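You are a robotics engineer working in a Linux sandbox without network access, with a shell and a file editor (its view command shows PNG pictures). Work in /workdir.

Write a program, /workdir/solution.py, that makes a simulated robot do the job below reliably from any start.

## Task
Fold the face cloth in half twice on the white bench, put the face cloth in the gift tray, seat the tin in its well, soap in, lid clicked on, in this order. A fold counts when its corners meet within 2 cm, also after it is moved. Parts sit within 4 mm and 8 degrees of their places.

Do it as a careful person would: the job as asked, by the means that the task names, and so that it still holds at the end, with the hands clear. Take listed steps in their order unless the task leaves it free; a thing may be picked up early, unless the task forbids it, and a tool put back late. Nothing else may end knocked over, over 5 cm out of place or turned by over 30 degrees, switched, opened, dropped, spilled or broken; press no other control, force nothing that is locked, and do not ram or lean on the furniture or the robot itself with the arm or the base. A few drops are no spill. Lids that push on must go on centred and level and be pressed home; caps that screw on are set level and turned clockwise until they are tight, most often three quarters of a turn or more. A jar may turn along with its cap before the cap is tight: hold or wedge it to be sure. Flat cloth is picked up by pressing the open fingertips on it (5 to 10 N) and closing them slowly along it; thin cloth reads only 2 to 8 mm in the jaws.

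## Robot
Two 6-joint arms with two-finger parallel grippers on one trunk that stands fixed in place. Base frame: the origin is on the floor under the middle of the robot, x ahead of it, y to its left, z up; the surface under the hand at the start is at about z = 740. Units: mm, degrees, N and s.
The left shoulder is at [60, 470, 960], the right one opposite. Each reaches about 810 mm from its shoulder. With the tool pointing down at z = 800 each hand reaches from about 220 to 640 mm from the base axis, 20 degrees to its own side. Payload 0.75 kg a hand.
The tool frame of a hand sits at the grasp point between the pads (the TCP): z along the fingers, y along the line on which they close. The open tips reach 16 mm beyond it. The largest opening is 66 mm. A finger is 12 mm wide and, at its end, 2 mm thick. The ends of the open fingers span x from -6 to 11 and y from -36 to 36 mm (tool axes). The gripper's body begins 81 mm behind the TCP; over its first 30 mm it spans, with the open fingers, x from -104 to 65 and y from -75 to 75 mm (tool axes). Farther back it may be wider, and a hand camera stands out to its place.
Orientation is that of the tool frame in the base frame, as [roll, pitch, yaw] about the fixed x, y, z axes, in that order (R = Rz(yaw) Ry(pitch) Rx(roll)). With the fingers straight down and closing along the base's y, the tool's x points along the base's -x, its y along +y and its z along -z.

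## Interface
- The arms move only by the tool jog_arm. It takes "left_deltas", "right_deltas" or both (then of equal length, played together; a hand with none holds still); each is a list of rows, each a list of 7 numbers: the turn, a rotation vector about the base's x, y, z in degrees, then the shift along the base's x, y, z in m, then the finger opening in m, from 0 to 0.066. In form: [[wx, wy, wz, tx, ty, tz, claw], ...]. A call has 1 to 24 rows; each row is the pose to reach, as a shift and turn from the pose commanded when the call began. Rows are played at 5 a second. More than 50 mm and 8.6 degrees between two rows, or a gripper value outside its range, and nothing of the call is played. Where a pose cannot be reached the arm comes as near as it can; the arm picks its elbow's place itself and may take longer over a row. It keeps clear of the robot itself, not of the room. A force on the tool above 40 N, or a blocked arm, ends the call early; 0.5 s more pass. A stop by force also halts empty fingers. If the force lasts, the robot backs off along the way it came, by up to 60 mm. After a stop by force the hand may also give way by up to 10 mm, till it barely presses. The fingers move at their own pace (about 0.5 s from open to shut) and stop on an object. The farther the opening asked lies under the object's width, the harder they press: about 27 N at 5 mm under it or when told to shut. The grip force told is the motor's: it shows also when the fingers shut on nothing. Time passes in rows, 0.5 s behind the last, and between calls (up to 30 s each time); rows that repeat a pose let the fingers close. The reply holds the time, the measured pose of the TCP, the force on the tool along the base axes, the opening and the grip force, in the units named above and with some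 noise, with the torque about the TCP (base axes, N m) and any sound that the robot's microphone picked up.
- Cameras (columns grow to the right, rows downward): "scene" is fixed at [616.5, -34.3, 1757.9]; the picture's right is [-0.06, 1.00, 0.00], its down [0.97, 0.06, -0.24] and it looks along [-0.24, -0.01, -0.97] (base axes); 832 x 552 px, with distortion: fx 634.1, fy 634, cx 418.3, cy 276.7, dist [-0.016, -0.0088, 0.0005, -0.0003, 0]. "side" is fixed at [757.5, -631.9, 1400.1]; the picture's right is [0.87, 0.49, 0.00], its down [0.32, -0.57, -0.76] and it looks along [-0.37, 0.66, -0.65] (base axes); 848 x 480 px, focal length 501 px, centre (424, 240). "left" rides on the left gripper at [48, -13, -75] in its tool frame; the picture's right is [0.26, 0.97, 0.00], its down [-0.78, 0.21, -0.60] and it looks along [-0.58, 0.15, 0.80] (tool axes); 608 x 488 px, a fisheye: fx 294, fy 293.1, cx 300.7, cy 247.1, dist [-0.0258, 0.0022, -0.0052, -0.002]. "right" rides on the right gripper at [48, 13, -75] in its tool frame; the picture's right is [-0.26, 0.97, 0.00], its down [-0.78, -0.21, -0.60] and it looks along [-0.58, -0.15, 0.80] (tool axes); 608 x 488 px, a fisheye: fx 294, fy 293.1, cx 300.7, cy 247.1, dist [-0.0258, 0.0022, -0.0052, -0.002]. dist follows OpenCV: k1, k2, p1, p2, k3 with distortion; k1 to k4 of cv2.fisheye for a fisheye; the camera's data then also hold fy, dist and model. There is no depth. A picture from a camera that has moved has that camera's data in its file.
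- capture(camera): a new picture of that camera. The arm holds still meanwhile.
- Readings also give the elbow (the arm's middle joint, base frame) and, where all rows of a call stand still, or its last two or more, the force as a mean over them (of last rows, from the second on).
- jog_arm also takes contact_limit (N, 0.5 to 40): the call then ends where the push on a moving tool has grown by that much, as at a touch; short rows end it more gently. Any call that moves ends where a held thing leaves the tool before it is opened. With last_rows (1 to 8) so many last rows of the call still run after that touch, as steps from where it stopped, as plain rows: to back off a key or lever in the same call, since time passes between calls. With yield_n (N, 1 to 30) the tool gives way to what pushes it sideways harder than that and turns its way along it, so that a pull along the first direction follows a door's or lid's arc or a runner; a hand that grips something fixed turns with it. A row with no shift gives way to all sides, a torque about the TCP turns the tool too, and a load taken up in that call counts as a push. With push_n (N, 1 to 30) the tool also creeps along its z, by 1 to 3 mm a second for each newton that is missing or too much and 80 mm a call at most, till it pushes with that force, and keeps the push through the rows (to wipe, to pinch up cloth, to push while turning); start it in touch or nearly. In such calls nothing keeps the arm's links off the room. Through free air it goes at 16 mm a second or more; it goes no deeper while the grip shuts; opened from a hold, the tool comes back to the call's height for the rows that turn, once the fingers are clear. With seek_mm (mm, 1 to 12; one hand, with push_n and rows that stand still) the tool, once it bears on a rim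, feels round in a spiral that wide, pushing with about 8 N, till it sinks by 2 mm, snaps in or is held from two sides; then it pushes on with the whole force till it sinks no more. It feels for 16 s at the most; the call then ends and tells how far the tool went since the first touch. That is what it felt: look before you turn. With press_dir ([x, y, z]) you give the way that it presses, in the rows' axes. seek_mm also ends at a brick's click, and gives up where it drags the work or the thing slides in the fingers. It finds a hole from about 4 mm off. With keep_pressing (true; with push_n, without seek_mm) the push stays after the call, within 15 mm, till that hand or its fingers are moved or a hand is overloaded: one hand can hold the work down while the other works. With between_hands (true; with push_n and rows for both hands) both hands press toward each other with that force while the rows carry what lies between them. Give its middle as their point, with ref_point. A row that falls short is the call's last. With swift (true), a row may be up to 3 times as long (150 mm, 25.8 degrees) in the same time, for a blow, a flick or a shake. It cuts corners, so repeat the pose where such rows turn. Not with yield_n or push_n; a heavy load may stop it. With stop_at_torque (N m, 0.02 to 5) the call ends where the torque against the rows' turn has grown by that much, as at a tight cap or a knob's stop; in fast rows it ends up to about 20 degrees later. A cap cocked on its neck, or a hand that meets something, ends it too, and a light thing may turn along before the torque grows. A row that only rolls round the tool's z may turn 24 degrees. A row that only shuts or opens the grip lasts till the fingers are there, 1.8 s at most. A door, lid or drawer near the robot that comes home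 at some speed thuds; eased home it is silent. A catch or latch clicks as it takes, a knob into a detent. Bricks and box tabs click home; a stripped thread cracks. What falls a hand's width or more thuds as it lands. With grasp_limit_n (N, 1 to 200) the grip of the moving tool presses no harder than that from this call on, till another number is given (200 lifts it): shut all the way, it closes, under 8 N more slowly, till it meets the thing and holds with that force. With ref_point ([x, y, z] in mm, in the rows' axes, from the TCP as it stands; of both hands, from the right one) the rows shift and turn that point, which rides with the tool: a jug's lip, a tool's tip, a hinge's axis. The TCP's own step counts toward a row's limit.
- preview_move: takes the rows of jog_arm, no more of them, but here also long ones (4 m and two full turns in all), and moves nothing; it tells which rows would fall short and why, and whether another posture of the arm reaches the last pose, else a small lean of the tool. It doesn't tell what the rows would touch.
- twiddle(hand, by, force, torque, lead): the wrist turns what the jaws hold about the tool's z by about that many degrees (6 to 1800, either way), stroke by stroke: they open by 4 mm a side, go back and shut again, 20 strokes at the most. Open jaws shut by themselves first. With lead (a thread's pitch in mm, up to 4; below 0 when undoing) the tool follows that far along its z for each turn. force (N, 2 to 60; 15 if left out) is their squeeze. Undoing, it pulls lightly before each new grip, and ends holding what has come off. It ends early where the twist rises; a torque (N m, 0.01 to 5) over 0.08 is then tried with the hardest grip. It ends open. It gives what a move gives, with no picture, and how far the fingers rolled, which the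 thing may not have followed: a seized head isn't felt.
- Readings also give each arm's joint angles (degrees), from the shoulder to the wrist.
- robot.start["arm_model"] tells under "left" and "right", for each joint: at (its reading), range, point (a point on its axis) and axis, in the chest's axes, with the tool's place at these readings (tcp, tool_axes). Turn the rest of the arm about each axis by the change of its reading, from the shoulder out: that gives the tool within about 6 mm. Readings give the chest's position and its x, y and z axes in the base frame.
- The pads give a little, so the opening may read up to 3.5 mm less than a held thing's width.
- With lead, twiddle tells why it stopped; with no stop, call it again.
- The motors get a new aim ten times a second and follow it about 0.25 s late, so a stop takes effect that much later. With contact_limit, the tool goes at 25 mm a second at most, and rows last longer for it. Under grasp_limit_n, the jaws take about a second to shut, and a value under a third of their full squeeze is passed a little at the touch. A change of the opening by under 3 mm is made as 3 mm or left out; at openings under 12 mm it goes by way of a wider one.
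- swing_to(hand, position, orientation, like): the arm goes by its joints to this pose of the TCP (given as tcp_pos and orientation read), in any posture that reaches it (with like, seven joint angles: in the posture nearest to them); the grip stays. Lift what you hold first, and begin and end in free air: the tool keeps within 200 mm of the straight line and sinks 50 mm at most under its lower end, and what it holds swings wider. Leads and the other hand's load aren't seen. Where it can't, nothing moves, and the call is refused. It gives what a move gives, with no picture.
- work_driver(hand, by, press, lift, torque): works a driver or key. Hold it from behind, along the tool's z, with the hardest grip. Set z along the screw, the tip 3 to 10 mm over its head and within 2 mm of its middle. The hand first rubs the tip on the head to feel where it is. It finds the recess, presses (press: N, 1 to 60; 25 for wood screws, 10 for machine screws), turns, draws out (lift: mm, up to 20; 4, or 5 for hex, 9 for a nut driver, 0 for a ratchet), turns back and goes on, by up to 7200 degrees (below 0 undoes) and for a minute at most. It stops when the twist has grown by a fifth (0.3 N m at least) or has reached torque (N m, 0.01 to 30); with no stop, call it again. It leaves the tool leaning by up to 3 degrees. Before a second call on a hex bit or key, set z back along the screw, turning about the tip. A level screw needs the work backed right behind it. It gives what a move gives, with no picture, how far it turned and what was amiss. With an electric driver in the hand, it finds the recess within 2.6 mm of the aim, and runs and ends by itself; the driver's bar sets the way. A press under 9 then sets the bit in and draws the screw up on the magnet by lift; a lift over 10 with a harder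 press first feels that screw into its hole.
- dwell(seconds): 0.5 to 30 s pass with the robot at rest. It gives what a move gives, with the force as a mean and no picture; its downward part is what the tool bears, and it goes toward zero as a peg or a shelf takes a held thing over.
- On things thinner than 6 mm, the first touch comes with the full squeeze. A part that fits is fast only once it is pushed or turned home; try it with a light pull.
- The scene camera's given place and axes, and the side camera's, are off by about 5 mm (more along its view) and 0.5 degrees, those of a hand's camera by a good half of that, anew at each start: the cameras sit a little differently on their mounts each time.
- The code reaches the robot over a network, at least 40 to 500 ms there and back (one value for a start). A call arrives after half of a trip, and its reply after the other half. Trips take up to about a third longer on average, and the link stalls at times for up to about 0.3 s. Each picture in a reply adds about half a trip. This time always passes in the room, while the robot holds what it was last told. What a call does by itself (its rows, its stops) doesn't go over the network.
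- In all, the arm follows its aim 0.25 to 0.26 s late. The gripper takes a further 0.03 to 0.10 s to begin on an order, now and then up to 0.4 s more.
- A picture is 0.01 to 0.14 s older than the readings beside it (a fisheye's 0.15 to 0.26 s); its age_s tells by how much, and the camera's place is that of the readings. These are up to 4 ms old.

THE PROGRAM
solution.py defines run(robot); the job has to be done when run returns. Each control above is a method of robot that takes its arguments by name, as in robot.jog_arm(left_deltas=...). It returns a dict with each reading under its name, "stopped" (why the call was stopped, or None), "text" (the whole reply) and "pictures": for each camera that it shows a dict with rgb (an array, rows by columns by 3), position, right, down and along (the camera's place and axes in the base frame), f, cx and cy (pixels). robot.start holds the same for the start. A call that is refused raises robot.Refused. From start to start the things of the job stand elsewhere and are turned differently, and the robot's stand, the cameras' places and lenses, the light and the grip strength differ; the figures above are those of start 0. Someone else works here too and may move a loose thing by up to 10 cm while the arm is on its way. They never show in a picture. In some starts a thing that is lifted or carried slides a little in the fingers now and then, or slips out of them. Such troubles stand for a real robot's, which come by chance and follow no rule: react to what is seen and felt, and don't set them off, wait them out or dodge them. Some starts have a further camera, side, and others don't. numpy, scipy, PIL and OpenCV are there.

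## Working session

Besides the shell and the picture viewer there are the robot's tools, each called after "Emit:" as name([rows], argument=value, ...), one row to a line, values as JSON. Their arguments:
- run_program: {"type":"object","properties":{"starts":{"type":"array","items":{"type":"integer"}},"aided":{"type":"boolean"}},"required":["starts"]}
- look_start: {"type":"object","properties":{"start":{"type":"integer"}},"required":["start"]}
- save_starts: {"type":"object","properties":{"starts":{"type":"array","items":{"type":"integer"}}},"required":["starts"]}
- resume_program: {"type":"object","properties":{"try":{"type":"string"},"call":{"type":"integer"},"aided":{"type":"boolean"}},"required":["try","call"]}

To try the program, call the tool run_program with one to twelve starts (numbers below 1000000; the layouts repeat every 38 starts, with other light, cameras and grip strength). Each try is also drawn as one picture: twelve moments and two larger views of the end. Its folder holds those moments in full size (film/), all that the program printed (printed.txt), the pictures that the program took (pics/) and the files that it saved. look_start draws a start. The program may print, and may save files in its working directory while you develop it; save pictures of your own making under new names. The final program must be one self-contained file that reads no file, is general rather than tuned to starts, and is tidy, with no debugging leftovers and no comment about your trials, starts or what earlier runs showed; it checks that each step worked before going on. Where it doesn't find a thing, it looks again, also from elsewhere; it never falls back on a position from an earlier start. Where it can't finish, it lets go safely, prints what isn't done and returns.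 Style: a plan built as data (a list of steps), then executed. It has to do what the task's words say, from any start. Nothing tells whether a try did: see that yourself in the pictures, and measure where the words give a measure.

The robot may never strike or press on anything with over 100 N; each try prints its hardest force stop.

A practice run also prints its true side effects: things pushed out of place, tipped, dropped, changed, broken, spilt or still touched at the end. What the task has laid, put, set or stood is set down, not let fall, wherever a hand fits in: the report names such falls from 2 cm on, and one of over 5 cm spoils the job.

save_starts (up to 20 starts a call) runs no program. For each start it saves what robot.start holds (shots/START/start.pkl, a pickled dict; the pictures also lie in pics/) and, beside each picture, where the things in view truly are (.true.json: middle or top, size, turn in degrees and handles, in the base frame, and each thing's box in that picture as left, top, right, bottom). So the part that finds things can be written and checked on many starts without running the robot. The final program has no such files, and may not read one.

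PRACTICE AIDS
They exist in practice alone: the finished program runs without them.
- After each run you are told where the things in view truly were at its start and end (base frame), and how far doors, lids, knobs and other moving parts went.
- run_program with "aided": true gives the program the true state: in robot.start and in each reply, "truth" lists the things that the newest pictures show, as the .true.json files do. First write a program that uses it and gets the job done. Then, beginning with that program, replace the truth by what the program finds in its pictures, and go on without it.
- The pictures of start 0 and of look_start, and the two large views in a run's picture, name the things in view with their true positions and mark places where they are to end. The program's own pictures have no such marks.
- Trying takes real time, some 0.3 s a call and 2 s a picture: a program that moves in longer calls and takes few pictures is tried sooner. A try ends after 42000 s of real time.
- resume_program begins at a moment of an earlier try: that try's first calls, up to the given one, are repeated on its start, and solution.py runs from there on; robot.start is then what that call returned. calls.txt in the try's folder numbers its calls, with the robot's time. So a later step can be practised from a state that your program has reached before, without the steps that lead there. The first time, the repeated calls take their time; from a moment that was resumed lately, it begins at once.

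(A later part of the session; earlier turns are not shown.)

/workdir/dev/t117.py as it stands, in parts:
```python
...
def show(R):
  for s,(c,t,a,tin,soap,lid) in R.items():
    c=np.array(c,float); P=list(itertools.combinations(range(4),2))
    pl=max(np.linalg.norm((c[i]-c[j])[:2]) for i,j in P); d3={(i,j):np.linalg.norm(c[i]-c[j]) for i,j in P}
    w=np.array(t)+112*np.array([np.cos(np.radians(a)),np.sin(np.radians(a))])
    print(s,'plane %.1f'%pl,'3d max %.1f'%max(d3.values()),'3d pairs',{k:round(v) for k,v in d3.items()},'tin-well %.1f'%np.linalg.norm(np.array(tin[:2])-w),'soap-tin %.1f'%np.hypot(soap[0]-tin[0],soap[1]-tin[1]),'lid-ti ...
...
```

Emit:
run_program(starts=[236,237,238,239,240,241,242,243,244,245,246,247])

```text
start 236: the program ran to its end; ended at 336 s after 165 calls; force stops 0; side effects: none; picture: runs/062_start236/film.png
truly, at the start (base frame, mm): face cloth middle [515.0, -216.0, 743.0], its own corners [[352.0, -65.0, 743.0], [365.0, -367.0, 743.0], [668.0, -361.0, 743.0], [656.0, -59.0, 743.0]], 100% lying open; white bench top [680.0, 190.0, 740.0], turned -90.0 degrees; gift tray top [564.0, 229.0, 745.0], turned -83.0 degrees; gift tray middle [569.0, 191.0, 754.0], turned -83.0 degrees; soap tin middle [286.0, 289.0, 756.0], turned -81.0 degrees; round soap middle [351.0, 195.0, 758.0], turned 90.0 degrees; soap tin lid middle [317.0, 109.0, 752.0], turned -119.0 degrees; tin board middle [351.0, 195.0, 743.0], turned -90.0 degrees; folded yellow t-shirt middle [504.0, 556.0, 775.0], turned -89.0 degrees; folded yellow t-shirt middle [521.0, 561.0, 755.0], turned -91.0 degrees; shirt board middle [510.0, 560.0, 743.0], turned -90.0 degrees
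truly, at the end (base frame, mm): face cloth middle [558.0, 230.0, 759.0], its own corners [[492.0, 304.0, 754.0], [490.0, 296.0, 760.0], [502.0, 304.0, 769.0], [493.0, 297.0, 748.0]], 27% lying open; white bench top [680.0, 190.0, 740.0], turned -90.0 degrees; gift tray top [564.0, 229.0, 745.0], turned -83.0 degrees; gift tray middle [569.0, 191.0, 754.0], turned -83.0 degrees; soap tin middle [581.0, 81.0, 759.0], turned -118.0 degrees; round soap middle [581.0, 80.0, 760.0], turned 157.0 degrees; soap tin lid middle [581.0, 81.0, 770.0], turned -39.0 degrees; folded yellow t-shirt middle [504.0, 556.0, 775.0], turned -89.0 degrees; folded yellow t-shirt middle [521.0, 561.0, 755.0], turned -91.0 degrees; shirt board middle [510.0, 560.0, 743.0], turned -90.0 degrees; tin board middle [351.0, 195.0, 743.0], turned -90.0 degrees
seat the tin in its well: move stopped: stopped in row 4 (left hand): the held thing left the tool; the commanded pose is now the measured one
All done.

start 237: the program ran to its end; ended at 379 s after 177 calls; force stops 0; side effects: none; picture: runs/062_start237/film.png
truly, at the start (base frame, mm): face cloth middle [456.0, -69.0, 743.0], its own corners [[299.0, 87.0, 743.0], [300.0, -215.0, 743.0], [604.0, -219.0, 743.0], [602.0, 83.0, 743.0]], 100% lying open; white bench top [630.0, 290.0, 740.0], turned -90.0 degrees; gift tray top [520.0, 356.0, 745.0], turned -91.0 degrees; gift tray middle [519.0, 318.0, 754.0], turned -91.0 degrees; soap tin middle [289.0, 445.0, 759.0], turned -29.0 degrees; round soap middle [316.0, 305.0, 758.0], turned 90.0 degrees; soap tin lid middle [274.0, 185.0, 751.0], turned -123.0 degrees; tin board middle [316.0, 305.0, 743.0], turned -90.0 degrees; folded yellow t-shirt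 middle [453.0, 656.0, 775.0], turned -89.0 degrees; folded yellow t-shirt middle [470.0, 661.0, 755.0], turned -91.0 degrees
truly, at the end (base frame, mm): face cloth middle [521.0, 359.0, 759.0], its own corners [[454.0, 427.0, 754.0], [465.0, 440.0, 755.0], [476.0, 439.0, 767.0], [453.0, 429.0, 748.0]], 27% lying open; white bench top [630.0, 290.0, 740.0], turned -90.0 degrees; gift tray top [518.0, 357.0, 745.0], turned -92.0 degrees; gift tray middle [517.0, 320.0, 754.0], turned -92.0 degrees; soap tin middle [512.0, 208.0, 759.0], turned 4.0 degrees; round soap middle [511.0, 208.0, 760.0], turned 176.0 degrees; soap tin lid middle [512.0, 208.0, 770.0], turned -20.0 degrees; folded yellow t-shirt middle [453.0, 656.0, 775.0], turned -89.0 degrees; tin board middle [316.0, 305.0, 743.0], turned -90.0 degrees; folded yellow t-shirt middle [470.0, 661.0, 755.0], turned -91.0 degrees; shirt board middle [460.0, 660.0, 743.0], turned -90.0 degrees
All done.

start 238: the program ran to its end; ended at 409 s after 198 calls; force stops 0; side effects: none; picture: runs/062_start238/film.png
truly, at the start (base frame, mm): face cloth middle [541.0, -204.0, 743.0], its own corners [[408.0, -27.0, 743.0], [366.0, -326.0, 743.0], [665.0, -374.0, 743.0], [707.0, -75.0, 743.0]], 100% lying open; white bench top [680.0, 190.0, 740.0], turned -90.0 degrees; gift tray top [573.0, 240.0, 745.0], turned -90.0 degrees; gift tray middle [573.0, 202.0, 754.0], turned -90.0 degrees; soap tin middle [324.0, 330.0, 760.0], turned 124.0 degrees; round soap middle [366.0, 205.0, 758.0], turned 90.0 degrees; soap tin lid middle [343.0, 114.0, 752.0], turned -164.0 degrees; tin board middle [366.0, 205.0, 743.0], turned -90.0 degrees; folded yellow t-shirt middle [504.0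, 556.0, 775.0], turned -89.0 degrees; folded yellow t-shirt middle [521.0, 561.0, 755.0], turned -91.0 degrees
truly, at the end (base frame, mm): face cloth middle [570.0, 243.0, 759.0], its own corners [[515.0, 315.0, 755.0], [498.0, 311.0, 757.0], [511.0, 319.0, 769.0], [515.0, 319.0, 748.0]], 27% lying open; white bench top [680.0, 190.0, 740.0], turned -90.0 degrees; gift tray top [572.0, 240.0, 745.0], turned -91.0 degrees; gift tray middle [572.0, 203.0, 754.0], turned -91.0 degrees; soap tin middle [569.0, 91.0, 759.0], turned -135.0 degrees; round soap middle [569.0, 91.0, 760.0], turned 156.0 degrees; soap tin lid middle [569.0, 91.0, 770.0], turned -87.0 degrees; folded yellow t-shirt middle [504.0, 556.0, 775.0], turned -89.0 degrees; folded yellow t-shirt middle [521.0, 561.0, 755.0], turned -91.0 degrees; shirt board middle [510.0, 560.0, 743.0], turned -90.0 degrees; tin board middle [366.0, 205.0, 743.0], turned -90.0 degrees
seat the tin in its well: move stopped: stopped in row 4 (left hand): the held thing left the tool; the commanded pose is now the measured one
seat the tin in its well: not achieved in this attempt
All done.

start 239: the program ran to its end; ended at 408 s after 203 calls; force stops 0; side effects: none; picture: runs/062_start239/film.png
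truly, at the start (base frame, mm): face cloth middle [516.0, -167.0, 743.0], its own corners [[356.0, -14.0, 743.0], [363.0, -316.0, 743.0], [667.0, -314.0, 743.0], [659.0, -12.0, 743.0]], 100% lying open; white bench top [680.0, 190.0, 740.0], turned -90.0 degrees; gift tray top [556.0, 244.0, 745.0], turned -86.0 degrees; gift tray middle [558.0, 207.0, 754.0], turned -86.0 degrees; soap tin middle [325.0, 339.0, 760.0], turned -92.0 degrees; round soap middle [366.0, 205.0, 758.0], turned 90.0 degrees; soap tin lid middle [366.0, 115.0, 752.0], turned 90.0 degrees; tin board middle [366.0, 205.0, 743.0], turned -90.0 degrees; folded yellow t-shirt middle [504.0, 556.0, 775.0], turned -89.0 degrees; folded yellow t-shirt middle [521.0, 561.0, 755.0], turned -91.0 degrees; shirt board middle [510.0, 560.0, 743.0], turned -90.0 degrees
truly, at the end (base frame, mm): face cloth middle [559.0, 246.0, 758.0], its own corners [[490.0, 313.0, 757.0], [487.0, 314.0, 762.0], [496.0, 311.0, 772.0], [490.0, 315.0, 748.0]], 27% lying open; white bench top [680.0, 190.0, 740.0], turned -90.0 degrees; gift tray top [555.0, 244.0, 745.0], turned -86.0 degrees; gift tray middle [557.0, 207.0, 754.0], turned -86.0 degrees; soap tin middle [564.0, 96.0, 759.0], turned 162.0 degrees; round soap middle [564.0, 96.0, 760.0], turned 161.0 degrees; soap tin lid middle [564.0, 96.0, 770.0], turned 144.0 degrees; folded yellow t-shirt middle [504.0, 556.0, 775.0], turned -89.0 degrees; folded yellow t-shirt middle [521.0, 561.0, 755.0], turned -91.0 degrees; shirt board middle [510.0, 560.0, 743.0], turned -90.0 degrees; tin board middle [366.0, 205.0, 743.0], turned -90.0 degrees
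seat the tin in its well: move stopped: stopped in row 4 (left hand): the held thing left the tool; the commanded pose is now the measured one
seat the tin in its well: not achieved in this attempt
All done.

start 240: the program ran to its end; ended at 267 s after 161 calls; force stops 0; side effects: none; picture: runs/062_start240/film.png
truly, at the start (base frame, mm): face cloth middle [496.0, -126.0, 743.0], its own corners [[314.0, 1.0, 743.0], [368.0, -296.0, 743.0], [668.0, -248.0, 743.0], [614.0, 49.0, 743.0]], 100% lying open; white bench top [680.0, 240.0, 740.0], turned -90.0 degrees; gift tray top [584.0, 296.0, 745.0], turned -96.0 degrees; gift tray middle [580.0, 259.0, 754.0], turned -96.0 degrees; soap tin middle [366.0, 345.0, 760.0], turned 90.0 degrees; round soap middle [366.0, 255.0, 758.0], turned 90.0 degrees; soap tin lid middle [332.0, 175.0, 752.0], turned -69.0 degrees; tin board middle [366.0, 255.0, 743.0], turned -90.0 degrees
truly, at the end (base frame, mm): face cloth middle [587.0, 299.0, 759.0], its own corners [[523.0, 366.0, 757.0], [526.0, 374.0, 759.0], [538.0, 376.0, 770.0], [525.0, 366.0, 748.0]], 27% lying open; white bench top [680.0, 240.0, 740.0], turned -90.0 degrees; gift tray top [584.0, 297.0, 745.0], turned -96.0 degrees; gift tray middle [580.0, 259.0, 754.0], turned -96.0 degrees; soap tin middle [567.0, 149.0, 759.0], turned 160.0 degrees; round soap middle [568.0, 148.0, 760.0], turned 153.0 degrees; soap tin lid middle [567.0, 149.0, 770.0], turned 6.0 degrees; folded yellow t-shirt middle [504.0, 606.0, 775.0], turned -89.0 degrees; folded yellow t-shirt middle [521.0, 611.0, 755.0], turned -91.0 degrees; shirt board middle [510.0, 610.0, 743.0], turned -90.0 degrees; tin board middle [366.0, 255.0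, 743.0], turned -90.0 degrees
All done.

start 241: the program ran to its end; ended at 285 s after 157 calls; force stops 0; side effects: none; picture: runs/062_start241/film.png
truly, at the start (base frame, mm): face cloth middle [450.0, -85.0, 743.0], its own corners [[250.0, 11.0, 743.0], [351.0, -274.0, 743.0], [639.0, -177.0, 743.0], [538.0, 107.0, 743.0]], 100% lying open; white bench top [630.0, 290.0, 740.0], turned -90.0 degrees; gift tray top [539.0, 345.0, 745.0], turned -96.0 degrees; gift tray middle [534.0, 308.0, 754.0], turned -96.0 degrees; soap tin middle [283.0, 389.0, 760.0], turned 67.0 degrees; round soap middle [313.0, 312.0, 758.0], turned 89.0 degrees; soap tin lid middle [292.0, 196.0, 752.0], turned 141.0 degrees; tin board middle [313.0, 312.0, 743.0], turned -91.0 degrees; folded yellow t-shirt middle [454.0, 656.0, 775.0], turned -89.0 degrees; folded yellow t-shirt middle [471.0, 661.0, 755.0], turned -91.0 degrees; shirt board middle [460.0, 660.0, 743.0], turned -90.0 degrees
truly, at the end (base frame, mm): face cloth middle [538.0, 347.0, 759.0], its own corners [[484.0, 423.0, 754.0], [471.0, 420.0, 757.0], [486.0, 423.0, 768.0], [485.0, 425.0, 748.0]], 26% lying open; white bench top [630.0, 290.0, 740.0], turned -90.0 degrees; gift tray top [539.0, 345.0, 745.0], turned -96.0 degrees; gift tray middle [534.0, 308.0, 754.0], turned -96.0 degrees; soap tin middle [521.0, 196.0, 759.0], turned 139.0 degrees; round soap middle [520.0, 196.0, 760.0], turned 171.0 degrees; soap tin lid middle [521.0, 196.0, 770.0], turned -139.0 degrees; tin board middle [313.0, 313.0, 743.0], turned -91.0 degrees; folded yellow t-shirt middle [454.0, 656.0, 775.0], turned -89.0 degrees; folded yellow t-shirt middle [471.0, 661.0, 755.0], turned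 -91.0 degrees; shirt board middle [460.0, 660.0, 743.0], turned -90.0 degrees
All done.

start 242: the program ran to its end; ended at 308 s after 179 calls; force stops 0; side effects: none; picture: runs/062_start242/film.png
truly, at the start (base frame, mm): face cloth middle [570.0, -78.0, 743.0], its own corners [[424.0, 89.0, 743.0], [404.0, -212.0, 743.0], [707.0, -238.0, 743.0], [727.0, 63.0, 743.0]], 100% lying open; white bench top [730.0, 290.0, 740.0], turned -90.0 degrees; gift tray top [619.0, 330.0, 745.0], turned -83.0 degrees; gift tray middle [623.0, 292.0, 754.0], turned -83.0 degrees; soap tin middle [375.0, 446.0, 759.0], turned -20.0 degrees; round soap middle [416.0, 305.0, 758.0], turned 90.0 degrees; soap tin lid middle [383.0, 217.0, 752.0], turned -54.0 degrees; tin board middle [416.0, 305.0, 743.0], turned -90.0 degrees; folded yellow t-shirt middle [554.0, 656.0, 775.0], turned -89.0 degrees; folded yellow t-shirt middle [571.0, 661.0, 755.0], turned -91.0 degrees; shirt board middle [560.0, 660.0, 743.0], turned -90.0 degrees
truly, at the end (base frame, mm): face cloth middle [615.0, 329.0, 759.0], its own corners [[544.0, 392.0, 753.0], [542.0, 395.0, 761.0], [549.0, 396.0, 769.0], [548.0, 390.0, 748.0]], 26% lying open; white bench top [730.0, 290.0, 740.0], turned -90.0 degrees; gift tray top [619.0, 330.0, 745.0], turned -83.0 degrees; gift tray middle [623.0, 293.0, 754.0], turned -83.0 degrees; soap tin middle [635.0, 181.0, 759.0], turned -124.0 degrees; round soap middle [635.0, 183.0, 760.0], turned 136.0 degrees; soap tin lid middle [635.0, 181.0, 770.0], turned 18.0 degrees; tin board middle [416.0, 305.0, 743.0], turned -90.0 degrees; folded yellow t-shirt middle [554.0, 656.0, 775.0], turned -89.0 degrees; folded yellow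 t-shirt middle [571.0, 661.0, 755.0], turned -91.0 degrees; shirt board middle [560.0, 660.0, 743.0], turned -90.0 degrees
put the soap in the tin: the soap has moved
put the soap in the tin: not achieved in this attempt
All done.

start 243: the program ran to its end; ended at 527 s after 251 calls; force stops 0; side effects: none; picture: runs/062_start243/film.png
truly, at the start (base frame, mm): face cloth middle [480.0, -226.0, 743.0], its own corners [[315.0, -78.0, 743.0], [332.0, -380.0, 743.0], [636.0, -368.0, 743.0], [618.0, -66.0, 743.0]], 100% lying open; white bench top [680.0, 190.0, 740.0], turned -90.0 degrees; gift tray top [572.0, 248.0, 745.0], turned -85.0 degrees; gift tray middle [575.0, 211.0, 754.0], turned -85.0 degrees; soap tin middle [332.0, 336.0, 760.0], turned -1.0 degrees; round soap middle [349.0, 231.0, 758.0], turned 88.0 degrees; soap tin lid middle [347.0, 141.0, 752.0], turned 88.0 degrees; tin board middle [349.0, 231.0, 743.0], turned -92.0 degrees; folded yellow t-shirt middle [503.0, 556.0, 775.0], turned -89.0 degrees; folded yellow t-shirt middle [520.0, 561.0, 755.0], turned -91.0 degrees; shirt board middle [510.0, 560.0, 743.0], turned -90.0 degrees
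truly, at the end (base frame, mm): face cloth middle [569.0, 249.0, 759.0], its own corners [[503.0, 319.0, 757.0], [497.0, 316.0, 763.0], [511.0, 323.0, 771.0], [503.0, 318.0, 748.0]], 27% lying open; white bench top [680.0, 190.0, 740.0], turned -90.0 degrees; gift tray top [572.0, 249.0, 745.0], turned -85.0 degrees; gift tray middle [575.0, 211.0, 754.0], turned -85.0 degrees; soap tin middle [339.0, 333.0, 760.0], turned -5.0 degrees; round soap middle [349.0, 231.0, 758.0], turned 88.0 degrees; soap tin lid middle [347.0, 141.0, 752.0], turned 88.0 degrees; folded yellow t-shirt middle [503.0, 556.0, 775.0], turned -89.0 degrees; folded yellow t-shirt middle [520.0, 561.0, 755.0], turned -91.0 degrees; shirt board middle [510.0, 560.0, 743.0], turned -90.0 degrees; tin board middle [349.0, 231.0, 743.0], turned -92.0 degrees
seat the tin in its well: the tin was not found
seat the tin in its well: not achieved in this attempt
seat the tin in its well: the tin was not found
seat the tin in its well: not achieved in this attempt
seat the tin in its well: the tin was not found
seat the tin in its well: not achieved in this attempt
seat the tin in its well: the tin was not found
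seat the tin in its well: not achieved in this attempt
seat the tin in its well: move stopped: stopped in row 4 (left hand): the held thing left the tool; the commanded pose is now the measured one
seat the tin in its well: not achieved in this attempt
seat the tin in its well: the tin was not found
seat the tin in its well: not achieved in this attempt
Not done: seat the tin in its well; put the soap in the tin; set the lid on the tin; click the lid on.

start 244: the program ran to its end; ended at 348 s after 177 calls; force stops 0; side effects: none; picture: runs/062_start244/film.png
truly, at the start (base frame, mm): face cloth middle [510.0, -221.0, 743.0], its own corners [[323.0, -102.0, 743.0], [390.0, -397.0, 743.0], [687.0, -335.0, 743.0], [620.0, -41.0, 743.0]], 100% lying open; white bench top [680.0, 190.0, 740.0], turned -90.0 degrees; gift tray top [579.0, 232.0, 745.0], turned -102.0 degrees; gift tray middle [572.0, 195.0, 754.0], turned -102.0 degrees; soap tin middle [366.0, 295.0, 760.0], turned 90.0 degrees; round soap middle [366.0, 205.0, 758.0], turned 90.0 degrees; soap tin lid middle [317.0, 132.0, 751.0], turned 95.0 degrees; tin board middle [366.0, 205.0, 743.0], turned -90.0 degrees; folded yellow t-shirt middle [503.0, 556.0, 775.0], turned -89.0 degrees; folded yellow t-shirt middle [520.0, 561.0, 755.0], turned -91.0 degrees; shirt board middle [510.0, 560.0, 743.0], turned -90.0 degrees
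truly, at the end (base frame, mm): face cloth middle [583.0, 233.0, 759.0], its own corners [[526.0, 312.0, 755.0], [525.0, 314.0, 761.0], [534.0, 310.0, 770.0], [529.0, 310.0, 748.0]], 27% lying open; white bench top [680.0, 190.0, 740.0], turned -90.0 degrees; gift tray top [577.0, 235.0, 745.0], turned -102.0 degrees; gift tray middle [569.0, 199.0, 754.0], turned -102.0 degrees; soap tin middle [544.0, 89.0, 759.0], turned 146.0 degrees; round soap middle [546.0, 90.0, 760.0], turned 157.0 degrees; soap tin lid middle [544.0, 89.0, 770.0], turned -165.0 degrees; folded yellow t-shirt middle [503.0, 556.0, 775.0], turned -89.0 degrees; folded yellow t-shirt middle [520.0, 561.0, 755.0], turned -91.0 degrees; shirt board middle [510.0, 560.0, 743.0], turned -90.0 degrees; tin board middle [366.0, 205.0, 743.0], turned -90.0 degrees
All done.

start 245: the program ran to its end; ended at 338 s after 185 calls; force stops 0; side effects: none; picture: runs/062_start245/film.png
truly, at the start (base frame, mm): face cloth middle [486.0, -247.0, 743.0], its own corners [[281.0, -164.0, 743.0], [400.0, -442.0, 743.0], [681.0, -328.0, 743.0], [562.0, -51.0, 743.0]], 100% lying open; white bench top [630.0, 140.0, 740.0], turned -90.0 degrees; gift tray top [530.0, 194.0, 745.0], turned -90.0 degrees; gift tray middle [530.0, 156.0, 754.0], turned -90.0 degrees; soap tin middle [291.0, 289.0, 760.0], turned -168.0 degrees; round soap middle [316.0, 155.0, 758.0], turned 90.0 degrees; soap tin lid middle [300.0, 79.0, 752.0], turned -33.0 degrees; tin board middle [316.0, 155.0, 743.0], turned -90.0 degrees; folded yellow t-shirt middle [453.0, 506.0, 775.0], turned -89.0 degrees; folded yellow t-shirt middle [470.0, 511.0, 755.0], turned -91.0 degrees; shirt board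 middle [460.0, 510.0, 743.0], turned -90.0 degrees
truly, at the end (base frame, mm): face cloth middle [532.0, 197.0, 759.0], its own corners [[467.0, 269.0, 757.0], [462.0, 262.0, 760.0], [475.0, 264.0, 770.0], [469.0, 269.0, 748.0]], 27% lying open; white bench top [630.0, 140.0, 740.0], turned -90.0 degrees; gift tray top [530.0, 194.0, 745.0], turned -91.0 degrees; gift tray middle [530.0, 156.0, 754.0], turned -91.0 degrees; soap tin middle [527.0, 44.0, 759.0], turned -113.0 degrees; round soap middle [528.0, 43.0, 760.0], turned 163.0 degrees; soap tin lid middle [527.0, 44.0, 770.0], turned 26.0 degrees; folded yellow t-shirt middle [453.0, 506.0, 775.0], turned -89.0 degrees; folded yellow t-shirt middle [470.0, 511.0, 755.0], turned -91.0 degrees; shirt board middle [460.0, 510.0, 743.0], turned -90.0 degrees; tin board middle [316.0, 155.0, 743.0], turned -90.0 degrees
click the lid on: not achieved in this attempt
All done.

start 246: the program ran to its end; ended at 337 s after 190 calls; force stops 0; side effects: none; picture: runs/062_start246/film.png
truly, at the start (base frame, mm): face cloth middle [524.0, -122.0, 743.0], its own corners [[344.0, 8.0, 743.0], [394.0, -290.0, 743.0], [694.0, -246.0, 743.0], [644.0, 52.0, 743.0]], 100% lying open; white bench top [730.0, 290.0, 740.0], turned -90.0 degrees; gift tray top [631.0, 326.0, 745.0], turned -85.0 degrees; gift tray middle [634.0, 289.0, 754.0], turned -85.0 degrees; soap tin middle [391.0, 443.0, 760.0], turned 78.0 degrees; round soap middle [410.0, 316.0, 758.0], turned 91.0 degrees; soap tin lid middle [388.0, 181.0, 751.0], turned 86.0 degrees; tin board middle [410.0, 316.0, 743.0], turned -89.0 degrees
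truly, at the end (base frame, mm): face cloth middle [631.0, 331.0, 759.0], its own corners [[560.0, 387.0, 753.0], [553.0, 388.0, 758.0], [558.0, 390.0, 764.0], [564.0, 392.0, 748.0]], 27% lying open; white bench top [730.0, 290.0, 740.0], turned -90.0 degrees; gift tray top [629.0, 327.0, 745.0], turned -85.0 degrees; gift tray middle [632.0, 290.0, 754.0], turned -85.0 degrees; soap tin middle [641.0, 179.0, 759.0], turned 117.0 degrees; round soap middle [642.0, 178.0, 760.0], turned 137.0 degrees; soap tin lid middle [641.0, 179.0, 770.0], turned 154.0 degrees; tin board middle [410.0, 316.0, 743.0], turned -89.0 degrees; folded yellow t-shirt middle [553.0, 656.0, 775.0], turned -89.0 degrees; folded yellow t-shirt middle [570.0, 661.0, 755.0], turned -91.0 degrees; shirt board middle [560.0, 660.0, 743.0], turned -90.0 degrees
put the soap in the tin: move stopped: stopped in row 8 (left hand): the held thing left the tool; the commanded pose is now the measured one
put the soap in the tin: not achieved in this attempt
All done.

start 247: the program ran to its end; ended at 367 s after 173 calls; force stops 0; side effects: none; picture: runs/062_start247/film.png
truly, at the start (base frame, mm): face cloth middle [516.0, -221.0, 743.0], its own corners [[322.0, -114.0, 743.0], [407.0, -404.0, 743.0], [700.0, -324.0, 743.0], [615.0, -34.0, 743.0]], 100% lying open; white bench top [680.0, 190.0, 740.0], turned -90.0 degrees; gift tray top [551.0, 244.0, 745.0], turned -92.0 degrees; gift tray middle [550.0, 207.0, 754.0], turned -92.0 degrees; soap tin middle [325.0, 294.0, 760.0], turned -153.0 degrees; round soap middle [359.0, 213.0, 758.0], turned 89.0 degrees; soap tin lid middle [340.0, 73.0, 752.0], turned -76.0 degrees; tin board middle [359.0,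 213.0, 743.0], turned -91.0 degrees; folded yellow t-shirt middle [504.0, 556.0, 775.0], turned -89.0 degrees; folded yellow t-shirt middle [521.0, 561.0, 755.0], turned -91.0 degrees; shirt board middle [510.0, 560.0, 743.0], turned -90.0 degrees
truly, at the end (base frame, mm): face cloth middle [549.0, 244.0, 760.0], its own corners [[492.0, 321.0, 754.0], [493.0, 326.0, 758.0], [499.0, 325.0, 770.0], [497.0, 313.0, 748.0]], 26% lying open; white bench top [680.0, 190.0, 740.0], turned -90.0 degrees; gift tray top [551.0, 245.0, 745.0], turned -92.0 degrees; gift tray middle [550.0, 207.0, 754.0], turned -92.0 degrees; soap tin middle [545.0, 96.0, 759.0], turned -75.0 degrees; round soap middle [546.0, 94.0, 760.0], turned 152.0 degrees; soap tin lid middle [545.0, 96.0, 770.0], turned -56.0 degrees; folded yellow t-shirt middle [504.0, 556.0, 775.0], turned -89.0 degrees; folded yellow t-shirt middle [521.0, 561.0, 755.0], turned -91.0 degrees; shirt board middle [510.0, 560.0, 743.0], turned -90.0 degrees; tin board middle [359.0, 213.0, 743.0], turned -91.0 degrees
set the lid on the tin: the lid has moved
set the lid on the tin: not achieved in this attempt
All done.
```

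```bash
cd /workdir
cat > dev/r062.py <<'E'
from t117 import show
show({236:([[492,304,754],[490,296,760],[502,304,769],[493,297,748]],(569,191),-83,(581,81,759),(581,80,760),(581,81,770)),
237:([[454,427,754],[465,440,755],[476,439,767],[453,429,748]],(517,320),-92,(512,208,759),(511,208,760),(512,208,770)),
238:([[515,315,755],[498,311,757],[511,319,769],[515,319,748]],(572,203),-91,(569,91,759),(569,91,760),(569,91,770)),
239:([[490,313,757],[487,314,762],[496,311,772],[490,315,748]],(557,207),-86,(564,96,759),(564,96,760),(564,96,770)),
240:([[523,366,757],[526,374,759],[538,376,770],[525,366,748]],(580,259),-96,(567,149,759),(568,148,760),(567,149,770)),
241:([[484,423,754],[471,420,757],[486,423,768],[485,425,748]],(534,308),-96,(521,196,759),(520,196,760),(521,196,770)),
242:([[544,392,753],[542,395,761],[549,396,769],[548,390,748]],(623,293),-83,(635,181,759),(635,183,760),(635,181,770)),
243:([[503,319,757],[497,316,763],[511,323,771],[503,318,748]],(575,211),-85,(339,333,760),(349,231,758),(347,141,752)),
244:([[526,312,755],[525,314,761],[534,310,770],[529,310,748]],(569,199),-102,(544,89,759),(546,90,760),(544,89,770)),
245:([[467,269,757],[462,262,760],[475,264,770],[469,269,748]],(530,156),-91,(527,44,759),(528,43,760),(527,44,770)),
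246:([[560,387,753],[553,388,758],[558,390,764],[564,392,748]],(632,290),-85,(641,179,759),(642,178,760),(641,179,770)),
247:([[492,321,754],[493,326,758],[499,325,770],[497,313,748]],(550,207),-92,(545,96,759),(546,94,760),(545,96,770))})
E
(cd dev; python3 r062.py | sed 's/3d pairs {[^}]*}//'); grep -n capture runs/062_start243/calls.txt | sed -n '20,60p' | tr '\n' ';'; ls runs/062_start243/pics/*.png | xargs -n1 basename | tr '\n' ' '; cat src/b_view.py src/c_parts.py
```

```text
236 plane 14.4 3d max 23.9  tin-well 2.0 soap-tin 1.0 lid-tin 0.0 759 760 770
237 plane 25.1 3d max 31.5  tin-well 1.1 soap-tin 1.0 lid-tin 0.0 759 760 770
238 plane 18.8 3d max 21.4  tin-well 1.0 soap-tin 0.0 lid-tin 0.0 759 760 770
239 plane 9.5 3d max 25.1  tin-well 1.1 soap-tin 0.0 lid-tin 0.0 759 760 770
240 plane 18.0 3d max 27.4  tin-well 1.9 soap-tin 1.4 lid-tin 0.0 759 760 770
241 plane 15.3 3d max 20.1  tin-well 1.4 soap-tin 1.0 lid-tin 0.0 759 760 770
242 plane 7.8 3d max 21.9  tin-well 1.8 soap-tin 2.0 lid-tin 0.0 759 760 770
243 plane 15.7 3d max 24.9  tin-well 339.1 soap-tin 102.5 lid-tin 192.2 760 758 752
244 plane 9.8 3d max 22.6  tin-well 1.8 soap-tin 2.2 lid-tin 0.0 759 760 770
245 plane 13.2 3d max 23.3  tin-well 1.0 soap-tin 1.4 lid-tin 0.0 759 760 770
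246 plane 11.7 3d max 17.2  tin-well 1.0 soap-tin 1.4 lid-tin 0.0 759 760 770
247 plane 13.6 3d max 25.1  tin-well 1.4 soap-tin 2.2 lid-tin 0.0 759 760 770
60:60 105.9 s capture;62:62 108.4 s capture;66:66 115.9 s capture;67:67 116.6 s capture;71:71 126.7 s capture;79:79 149.5 s capture;87:87 171.8 s capture;88:88 172.5 s capture;90:90 178.0 s capture;92:92 181.8 s capture;94:94 184.8 s capture;96:96 187.7 s capture;98:98 191.9 s capture;100:100 196.7 s capture;102:102 201.4 s capture;104:104 206.7 s capture;106:106 212.0 s capture;108:108 216.0 s capture;113:113 226.9 s capture;115:115 231.2 s capture;117:117 236.7 s capture;119:119 240.4 s capture;121:121 243.9 s capture;123:123 247.8 s capture;125:125 251.8 s capture;127:127 256.5 s capture;129:129 261.1 s capture;131:131 266.4 s capture;133:133 271.7 s capture;135:135 275.7 s capture;140:140 286.2 s capture;142:142 290.5 s capture;144:144 296.0 s capture;146:146 299.8 s capture;148:148 303.2 s capture;150:150 307.2 s capture;152:152 311.2 s capture;154:154 315.9 s capture;156:156 320.6 s capture;158:158 326.2 s capture;160:160 331.8 s capture;000_left.png 000_right.png 000_scene.png 000_side.png 002_scene.png 004_left.png 007_left.png 009_left.png 012_scene.png 013_scene.png 015_right.png 018_right.png 020_right.png 023_scene.png 030_scene.png 044_scene.png 048_left.png 049_right.png 052_left.png 053_right.png 059_scene.png 060_scene.png 063_scene.png 073_left.png 075_left.png 080_scene.png 081_scene.png 086_scene.png 096_scene.png 106_scene.png 107_scene.png 109_left.png 111_left.png 114_left.png 116_left.png 119_left.png 121_left.png 123_left.png 126_left.png 128_left.png 130_left.png 136_left.png 139_scene.png 141_left.png 143_left.png 146_left.png 148_left.png 150_left.png 152_left.png 155_left.png 157_left.png 160_left.png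 162_left.png 168_left.png 170_scene.png 172_left.png 174_left.png 176_left.png 179_left.png 181_left.png 183_left.png 185_left.png 188_left.png 190_left.png 192_left.png 198_left.png 200_scene.png 202_left.png 204_left.png 206_left.png 208_left.png 211_left.png 213_left.png 215_left.png 217_left.png 220_left.png 222_left.png 227_left.png 229_scene.png 231_left.png 233_left.png 235_left.png 237_left.png 240_left.png 244_left.png 254_left.png 256_scene.png 258_left.png 260_left.png 262_left.png 264_left.png 266_left.png 268_left.png 271_left.png 273_left.png 275_left.png 277_left.png 279_left.png 285_left.png 

# ---------------------------------------------------------------- pictures

def stated_pose(picture):
    u, _, v = np.linalg.svd(np.array([picture["right"], picture["down"], picture["along"]], float).T)
    return frame(picture["position"], u @ v)


def sample(image, pixels):
    """Image values at fractional pixels, given as an array of rows x columns x 2."""
    return cv2.remap(image, pixels.astype(np.float32), None, cv2.INTER_LINEAR, borderMode=cv2.BORDER_CONSTANT)


class Chart:
    """A grid on a level plane, for looking at a picture as from straight above."""

    def __init__(self, height, cell, area=WORK_AREA):
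        self.cell, self.origin = cell, np.array([area[0], area[2], height])
        x, y = np.meshgrid(np.arange(area[0], area[1], cell), np.arange(area[2], area[3], cell))
        self.points = np.dstack([x, y, np.full_like(x, height)]).astype(float)

    @classmethod
    def around(cls, point, radius, cell):
        return cls(point[2], cell, (point[0] - radius, point[0] + radius, point[1] - radius, point[1] + radius))

    def world(self, cells):
        cells = np.asarray(cells, float)
        return self.origin + self.cell * np.concatenate([cells, 0 * cells[..., :1]], -1)


class View:
    """A picture, its lens and the pose of the camera that took it. white is how that camera tends to see the bench."""

    def __init__(self, picture, pose, white=None):
        self.pose = pose
        self.focal = np.array([picture["f"], picture.get("fy", picture["f"])], float)
        self.centre = np.array([picture["cx"], picture["cy"]], float)
        self.fisheye = picture.get("model") == "fisheye"
        self.dist = np.array(picture.get("dist", [0.0] * 5), float)
        self.rgb = cv2.GaussianBlur(np.asarray(picture["rgb"], np.float32)[..., :3], (0, 0), 0.7)
        self.clear = np.zeros(self.rgb.shape[:2], np.uint8)
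        self.clear[2:-2, 2:-2] = 1
        if self.fisheye:
            rows, columns = np.indices(self.clear.shape)
            self.clear[np.hypot(columns - self.centre[0], rows - self.centre[1]) > self.focal[0]] = 0
        self.white = self.bench_colour(white)
        red, green, blue = np.moveaxis((self.rgb + 6) / self.white, 2, 0)
        self.warm = (red - blue) / (red + blue)
        self.teal = (green - red) / (green + red)
        self.yellow = (green - blue) / (green + blue)
        self.light = (red + green + blue) / 3
        self.tone = np.sqrt(np.dstack([red, green, blue]))
        self.brown, self.gold, self.green = red - blue, green - blue, green - red
        self.shade = np.sqrt(self.light)
        self.dim = np.minimum(self.rgb.max(2), 110) / 400

    def bench_colour(self, white):
        usual, purity = (np.full(3, 180.0, np.float32), 0.6) if white is None else (white, 0.88)
        colours = sample(self.rgb, self.project(Chart(BENCH, 8.0).points)).reshape(-1, 3) + 6
        shares = colours / usual
        colours = colours[shares.min(1) > np.maximum(purity * shares.max(1), 0.45)]
        if len(colours) < 50:
            return usual
        brightness = colours.sum(1)
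        return np.median(colours[brightness >= np.median(brightness)], 0)

    def posed(self, pose):
        view = copy.copy(self)
        view.pose = pose
        return view

    def project(self, points):
        x, y, z = np.moveaxis((np.asarray(points, float) - self.pose[:3, 3]) @ self.pose[:3, :3], -1, 0)
        k = self.dist
        if self.fisheye:
            radius = np.hypot(x, y) + 1e-9
            angle = np.minimum(np.arctan2(radius, z), 1.4)
            a = angle ** 2
            gain = angle * (1 + a * (k[0] + a * (k[1] + a * (k[2] + a * k[3])))) / radius
            x, y = x * gain, y * gain
        else:
            x, y = x / np.maximum(z, 1.0), y / np.maximum(z, 1.0)
            a = x * x + y * y
            b = np.minimum(a, 1.5)
            gain = 1 + b * (k[0] + b * (k[1] + b * k[4]))
            x, y = (x * gain + 2 * k[2] * x * y + k[3] * (a + 2 * x * x),
                    y * gain + 2 * k[3] * x * y + k[2] * (a + 2 * y * y))
        return np.stack([x, y], -1) * self.focal + self.centre

    def hide(self, corners):
        """Marks what the convex body with these corners covers."""
        pixels = self.project(corners[:, None] + np.linspace(0, 1, 3)[:, None, None, None] * (corners - corners[:, None]))
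        cv2.fillConvexPoly(self.clear, cv2.convexHull(pixels.reshape(-1, 2).round().astype(np.int32)), 0)

    def at(self, image, points):
        pixels = self.project(points)
        return sample(image, pixels) if pixels.ndim == 3 else sample(image, pixels.reshape(1, -1, 2))[0]

    def sees(self, points):
        return self.at(self.clear, points) > 0

    def across(self, edge, offsets):
        """Pixels and normals of an edge, and the picture's slope at these offsets from it."""
        pixels = self.project(edge.points)
        along = unit(self.project(edge.points + 0.1 * edge.tangents) - pixels + 1e-12)
        normals = along[:, ::-1] * [-1, 1]
        section = pixels[:, None] + normals[:, None] * offsets[:, None]
        profile = np.mean([sample(getattr(self, edge.channel), section + along[:, None] * k) for k in (-1.5, 0, 1.5)], 0)
        slope = np.gradient(profile, offsets, axis=1)
        if slope.ndim == 3:
            return pixels, normals, np.linalg.norm(slope, axis=2)
        return pixels, normals, edge.sign * slope if edge.sign else np.abs(slope)

    def match(self, edge, reach):
        """For each point of an edge, the strongest slope within reach: its pixel, normal and whether there is one."""
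        offsets = np.arange(-reach - 1, reach + 1.1, 0.5)
        pixels, normals, slope = self.across(edge, offsets)
        inner = slope[:, 1:-1]
        peaks = inner * (inner >= slope[:, :-2]) * (inner >= slope[:, 2:])
        best = 1 + np.argmax(peaks * (1 - 0.6 * (offsets[1:-1] / (reach + 1)) ** 2), 1)
        before, top, after = (slope[np.arange(len(best)), best + k] for k in (-1, 0, 1))
        offset = offsets[best] + 0.25 * np.clip((before - after) / np.minimum(before - 2 * top + after, -1e-9), -1, 1)
        found = pixels + normals * offset[:, None]
        good = (top > EDGE_SLOPE) & (top >= np.maximum(before, after)) & (np.abs(offset) < reach)
        return found, normals, good & (sample(self.clear, found[None])[0] > 0)


# An edge shows in one channel of a view, as a rise (sign 1) or fall (-1) toward its right, or either way (0).
Edge = namedtuple("Edge", "points tangents channel sign")
Fit = namedtuple("Fit", "pose support seen")


def line(start, end, count, channel="tone", sign=0):
    start, end = np.array(start, float), np.array(end, float)
    return Edge(np.linspace(start, end, count), np.tile(unit(end - start), (count, 1)), channel, sign)


def circle(radius, height, channel="tone", sign=0, centre=(0, 0), count=48):
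    angles = np.arange(count) * 2 * np.pi / count
    out = np.stack([np.cos(angles), np.sin(angles), 0 * angles], 1)
    return Edge(out * radius + [*centre, height], np.cross(UP, out), channel, sign)


def posed_edges(view, shape, pose):
    """The shape's edges that show in the view, each in the shape's frame and in the world."""
    return [(edge, edge._replace(points=place(pose, edge.points), tangents=edge.tangents @ pose[:3, :3].T))
            for edge in shape(place(inverse(pose), view.pose[:3, 3]))]


def scan_shape(view, shape, guess, spread, start):
    """Tries many steps from the guess, and returns the one that lays the shape on the most edges."""
    offsets, rows, motions = np.arange(-60.0, 61.0), [], []
    for edge, posed in posed_edges(view, shape, nudged(guess, start)):
        pixels, normals, slope = view.across(posed, offsets)
        free = sample(view.clear, pixels[:, None] + normals[:, None] * offsets[:, None])
        rows.append(np.maximum(slope, 0) / (np.abs(slope) + 2 * EDGE_SLOPE) * free)
        motions.append([((view.project(place(nudged(guess, start + dx), edge.points)) - pixels) * normals).sum(1) / 0.01
                        for dx in np.eye(6) * 0.01])
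    table, motion = np.vstack(rows).astype(np.float32), np.hstack(motions)
    random = np.random.default_rng(0)
    steps = random.normal(size=(6000, 6)) * spread
    for blur, scatter in ((2.0, 0.3), (1.5, 0.15), (1.0, 0.07), (0.7, 0.0)):
        columns = np.clip(np.rint((steps - start) @ motion).astype(int) + 60, 0, 120)
        score = cv2.GaussianBlur(table, (13, 1), blur)[np.arange(len(table)), columns].mean(1)
        best = steps[np.argsort(0.004 * ((steps / spread) ** 2).sum(1) - score)[:60]]
        steps = np.repeat(best, 60, 0) + random.normal(size=(3600, 6)) * spread * scatter
    return best[0]


def fit_shape(views, shape, guess, spread, reaches, pivot=None, start=(0,) * 6):
    """Moves a shape's edges onto those in the views, searching less widely each round.

    shape(eye) lists the edges that show from an eye in the shape's frame. In the result, support is
    the share of the points in sight that lie on an edge, and seen is the share that is in sight.
    """
    x = np.array(start, float)
    for reach in reaches:
        pose, matches, in_sight, total = nudged(guess, x, pivot), [], 0, 0
        for view in views:
            parts = []
            for edge, posed in posed_edges(view, shape, pose):
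                found, normals, good = view.match(posed, reach)
                visible = view.sees(posed.points)
                parts.append(np.hstack([edge.points, found, normals])[good & visible])
                in_sight, total = in_sight + visible.sum(), total + len(visible)
            matches.append((view, *np.hsplit(np.vstack(parts), [3, 5])))

        def misfit(step):
            trial = nudged(guess, step, pivot)
            return np.concatenate([((view.project(place(trial, points)) - found) * normals).sum(1)
                                   for view, points, found, normals in matches])

        x = solve(misfit, x, spread, max(reach / 5, 0.6), rounds=3)
    return Fit(nudged(guess, x, pivot), np.sum(np.abs(misfit(x)) < 0.8) / max(in_sight, 1), in_sight / total)


# ---------------------------------------------------------------- the fingers

def finger_edges(_eye):
    """The outline of the fully open fingers as a hand camera sees it, in the tool frame."""
    outline = (((14.61, 13.85, -14), (9.12, 1.72, 13.6), 20), ((6.67, -0.2, 16), (0.26, -0.2, 16), 5),
               ((-1.99, 0, 13.6), (-14.09, 3.07, -24), 24))
    return [line(*(np.add([start, end], [0, OPEN / 2, 0]) * [1, side, 1]), count, "dim", side)
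            for side in (-1, 1) for start, end, count in outline]


def finger_bodies(opening):
    """Corners of convex bodies that hold the fingers and their knuckles, in the tool frame."""
    blade = [(10, -1.2, 17), (-2.5, -1.2, 17), (10, 2, 17), (-2.5, 2, 17), (22, -1.2, -45), (-24, 3, -45),
             (23, 30, -45), (-24, 30, -45)]
    knuckle = [(21, -1.2, -29), (21, 26, -29), (-24, 3, -45), (-24, 40, -40), (24, -1.2, -70), (24, 45, -70),
               (-40, 3, -70), (-40, 60, -70)]
    return [(np.array(body) + [0, opening / 2, 0]) * [1, side, 1] for body in (blade, knuckle) for side in (-1, 1)]


# ---------------------------------------------------------------- the tray

def tray_outline(eye):
    """The edges between tray and bench, anticlockwise."""
    x, y = TRAY_HALF
    right, left = (0 if side * eye[1] > y else TRAY_HEIGHT for side in (-1, 1))
    closed, low = 0 if eye[0] < -x else TRAY_HEIGHT, 0 if eye[0] > x else BLOCK_HEIGHT
    sides = (((5 - x, -y, right), (x - 5, -y, right), 48), ((x, 12 - y, low), (x, y - 12, low), 34),
             ((x - 5, y, left), (5 - x, y, left), 48), ((-x, y - 5, closed), (-x, 5 - y, closed), 34))
    return [line(*side, "brown", -1) for side in sides]


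def tray_edges(eye):
    x, y, top = TRAY_HALF[0] - TRAY_WALL, TRAY_HALF[1] - TRAY_WALL, TRAY_HEIGHT
    edges = tray_outline(eye) + [circle(WELL_RADIUS, BLOCK_HEIGHT, centre=(WELL_X, 0))]
    edges += [line((at, 5 - y, top), (at, y - 5, top), 30) for at in (-x, DIVIDER_X, DIVIDER_X + TRAY_WALL)]
    for side in (-y, y):
        edges += [line((5 - x, side, top), (DIVIDER_X - 5, side, top), 30), line((82, side, top), (x, side, top), 10)]
    return edges


def search_tray(view, yaws):
    """The place and turn of the wooden rectangle that has bare bench round it."""
    chart = Chart(BENCH + TRAY_HEIGHT / 2, 5.0)
    wood = (view.warm > 0.17) & (view.yellow < 0.33)
    evidence = np.where(wood, 1.0, np.where(view.light > 0.5, -1.0, 0.0)).astype(np.float32) * view.clear
    evidence = view.at(evidence, chart.points)
    grid = Chart.around(np.zeros(3), 220, chart.cell).points
    best = (0.3, None)
    for yaw in yaws:
        beyond = (np.abs(grid @ turn(UP * yaw))[..., :2] - TRAY_HALF).max(2)
        kernel = np.select([beyond < -40, beyond < 0, beyond < 25], [0.3, 1.0, -1.0]).astype(np.float32)
        score = cv2.filter2D(evidence, -1, kernel / np.abs(kernel).sum(), borderType=cv2.BORDER_CONSTANT)
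        _, peak, _, cell = cv2.minMaxLoc(score)
        if peak > best[0]:
            best = (peak, frame(level(chart.world(cell), BENCH), turn(UP * yaw)))
    return best[1]


def upright(pose):
    return frame(level(pose[:3, 3], BENCH), turn(UP * azimuth_of(pose[:3, 0])))


def fit_tray(views, guess, spread, pivot=None):
    outline = fit_shape(views, tray_outline, guess, spread, (20, 12, 6, 4), pivot)
    start = step_between(*(pose @ frame(place(inverse(guess), guess[:3, 3] if pivot is None else pivot))
                           for pose in (guess, outline.pose)))
    return fit_shape(views, tray_edges, guess, spread, (4, 3, 2), pivot, start)


def find_tray(view, spread, yaw=None):
    """The tray's pose from one view, or None. yaw is its turn where that is roughly known."""
    rough = search_tray(view, range(0, 180, 4) if yaw is None else yaw + np.arange(-32, 33, 4))
    if rough is None:
        return None
    flips = (0, 180) if yaw is None else (0,)
    fit = max((fit_tray([view], rough @ frame(rotation=turn(UP * flip)), spread) for flip in flips),
              key=lambda each: each.support)
    return fit if fit.support > 0.55 and fit.seen > 0.4 else None


# ---------------------------------------------------------------- the round parts

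def drum_outline(eye, radius, height, rounding, channel, sign):
    """The silhouette of an upright drum with rounded edges whose top centre is the origin."""
    ring = circle(radius - rounding, 0, channel, sign)
    out, sight = unit(ring.points), unit(eye - ring.points + UP * height / 2)
    facing = (out * sight).sum(1, keepdims=True)
    normals = unit(out * np.abs(sight[:, 2:]) - UP * facing)
    points = ring.points - UP * np.where(facing > 0, height - rounding, rounding) + rounding * normals
    edges = [ring._replace(points=points)]
    if np.hypot(*eye[:2]) > 1.5 * radius:
        for side in (-1, 1):
            foot = radius * heading(azimuth_of(eye) + side * np.degrees(np.arccos(radius / np.hypot(*eye[:2]))))
            edges.append(line(*[foot - UP * rounding, foot - UP * (height - rounding)][::-side], 5, channel, sign))
    return edges


def tin_edges(eye):
    return [circle(TIN_BORE, 0, "shade", 1, count=72)] + drum_outline(eye, TIN.radius, TIN.height, 0.3, "tone", 0)


def rim_edges(_eye):
    """The tin in its well mirrors the wood, so only its rim shows."""
    return [circle(TIN_BORE, 0, "shade", 1, count=90), circle(TIN.radius, 0, "brown", 1, count=90)]


def well_edges(_eye):
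    return [circle(WELL_RADIUS, 0, count=90)]


def soap_edges(eye):
    return drum_outline(eye, SOAP.radius, SOAP.height, 5.4, "gold", -1)


def lid_edges(eye):
    ring = [circle(LID_RING[0], 0, "gold", 1), circle(LID_RING[1], 0, "gold", -1)]
    return ring + drum_outline(eye, LID.radius, LID.height, 0.5, "tone", 0)


def band(cell, inner, outer):
    """A kernel that averages over a ring, and the outward direction in each of its cells."""
    x, y = np.meshgrid(*[np.arange(-int(40 / cell), int(40 / cell) + 1) * cell] * 2)
    ring = ((np.hypot(x, y) >= inner) & (np.hypot(x, y) <= outer)).astype(np.float32)
    return ring / ring.sum(), np.arctan2(y, x).astype(np.float32)


def ring_mean(image, cell, inner, outer):
    return cv2.filter2D(image.astype(np.float32), -1, band(cell, inner, outer)[0])


def soap_evidence(view, chart):
    gold = np.clip((view.at(view.yellow * view.clear, chart.points) - 0.19) / 0.07, 0, 1)
    return ring_mean(gold, chart.cell, 0, 18) - ring_mean(gold, chart.cell, 28, 36)


def lid_evidence(view, chart):
    yellow = view.at(view.yellow * view.clear, chart.points)
    ridge = cv2.morphologyEx(yellow, cv2.MORPH_TOPHAT, np.ones((int(10 / chart.cell) | 1,) * 2))
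    gold = np.clip(ridge / 0.05 - 0.2, 0, 1)
    not_metal = ring_mean(yellow > 0.22, chart.cell, 0, 13) + ring_mean(view.at(view.light, chart.points) < 0.4, chart.cell, 0, 22)
    return 1.3 * (ring_mean(gold, chart.cell, 18, 22) - ring_mean(gold, chart.cell, 0, 14) - not_metal
                  - 0.5 * ring_mean(gold, chart.cell, 25, 27))


def tin_evidence(view, chart):
    shade, clear = view.at(view.shade, chart.points), cv2.erode(view.at(view.clear, chart.points), np.ones((5, 5)))
    slope_y, slope_x = np.gradient(cv2.GaussianBlur(shade, (0, 0), 0.8), chart.cell)
    size = (slope_x ** 2 + slope_y ** 2 + 0.006 ** 2) / np.maximum(clear, 1e-6)
    kernel, outward = band(chart.cell, TIN.radius - 3, TIN.radius + 1)
    round_edge = (cv2.filter2D(((slope_x ** 2 - slope_y ** 2) / size).astype(np.float32), -1, kernel * np.cos(2 * outward))
                  + cv2.filter2D((2 * slope_x * slope_y / size).astype(np.float32), -1, kernel * np.sin(2 * outward)))
    not_metal = (view.at(view.yellow, chart.points) > 0.08) | (view.at(view.teal, chart.points) > 0.2) | (shade < 0.55)
    return 1.3 * round_edge - 2 * ring_mean(not_metal, chart.cell, 0, 22)


# A part's frame lies at the middle of its top. The fingertips take it at depth below that, and tilts are what is
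# allowed for in pictures, one after the other. It goes into or onto a mouth this high above the bench with these edges.
Part = namedtuple("Part", "name radius height depth squeeze tilts evidence edges mouth mouth_edges")
TIN = Part("tin", 26.0, 28.0, 12.0, 14.0, (7.0,), tin_evidence, tin_edges, BLOCK_HEIGHT, well_edges)
SOAP = Part("soap", 22.0, 24.0, 13.5, 20.0, (0.01, 8.0), soap_evidence, soap_edges, TIN_TOP, rim_edges)
LID = Part("lid", 28.0, 13.0, 9.5, 18.0, (7.0,), lid_evidence, lid_edges, TIN_TOP, rim_edges)


def spots(view, part, chart, most=3, apart=12):
    """The likeliest places of a part's top, best first."""
    evidence, found = part.evidence(view, chart), []
    while len(found) < most:
        _, peak, _, cell = cv2.minMaxLoc(evidence)
        if peak < 0.25:
            break
        found.append(chart.world(cell))
        cv2.circle(evidence, cell, int(apart / chart.cell), 0, -1)
    return found


def fit_part(view, part, guess, doubt=1.0):
    best = None
    for tilt in part.tilts:
        step, spread = np.zeros(6), doubt * np.array([3, 3, 2.5, tilt, tilt, 0.01])
        for _ in range(2):
            step = scan_shape(view, part.edges, guess, spread, step)
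        fit = fit_shape([view], part.edges, guess, spread, (3, 2, 2), start=step)
        if best is None or fit.support > best.support + 0.12:
            best = fit
        if best.support > 0.75:
            break
    return best


def find_part(view, part, near, radius, rises=(0,)):
    """The best fit of a part that stands about upright within radius of a point, or so much higher. Else None."""
    fits = [fit_part(view, part, frame(spot))
            for rise in rises for spot in spots(view, part, Chart.around(near + UP * rise, radius + 40, 1.0))]
    fit = max((each for each in fits if each.seen > 0.6), key=lambda each: each.support, default=None)
    return fit if fit and fit.support > 0.5 else None


def tilt_of(pose):
    return float(np.degrees(np.arccos(np.clip(pose[2, 2], -1, 1))))
```

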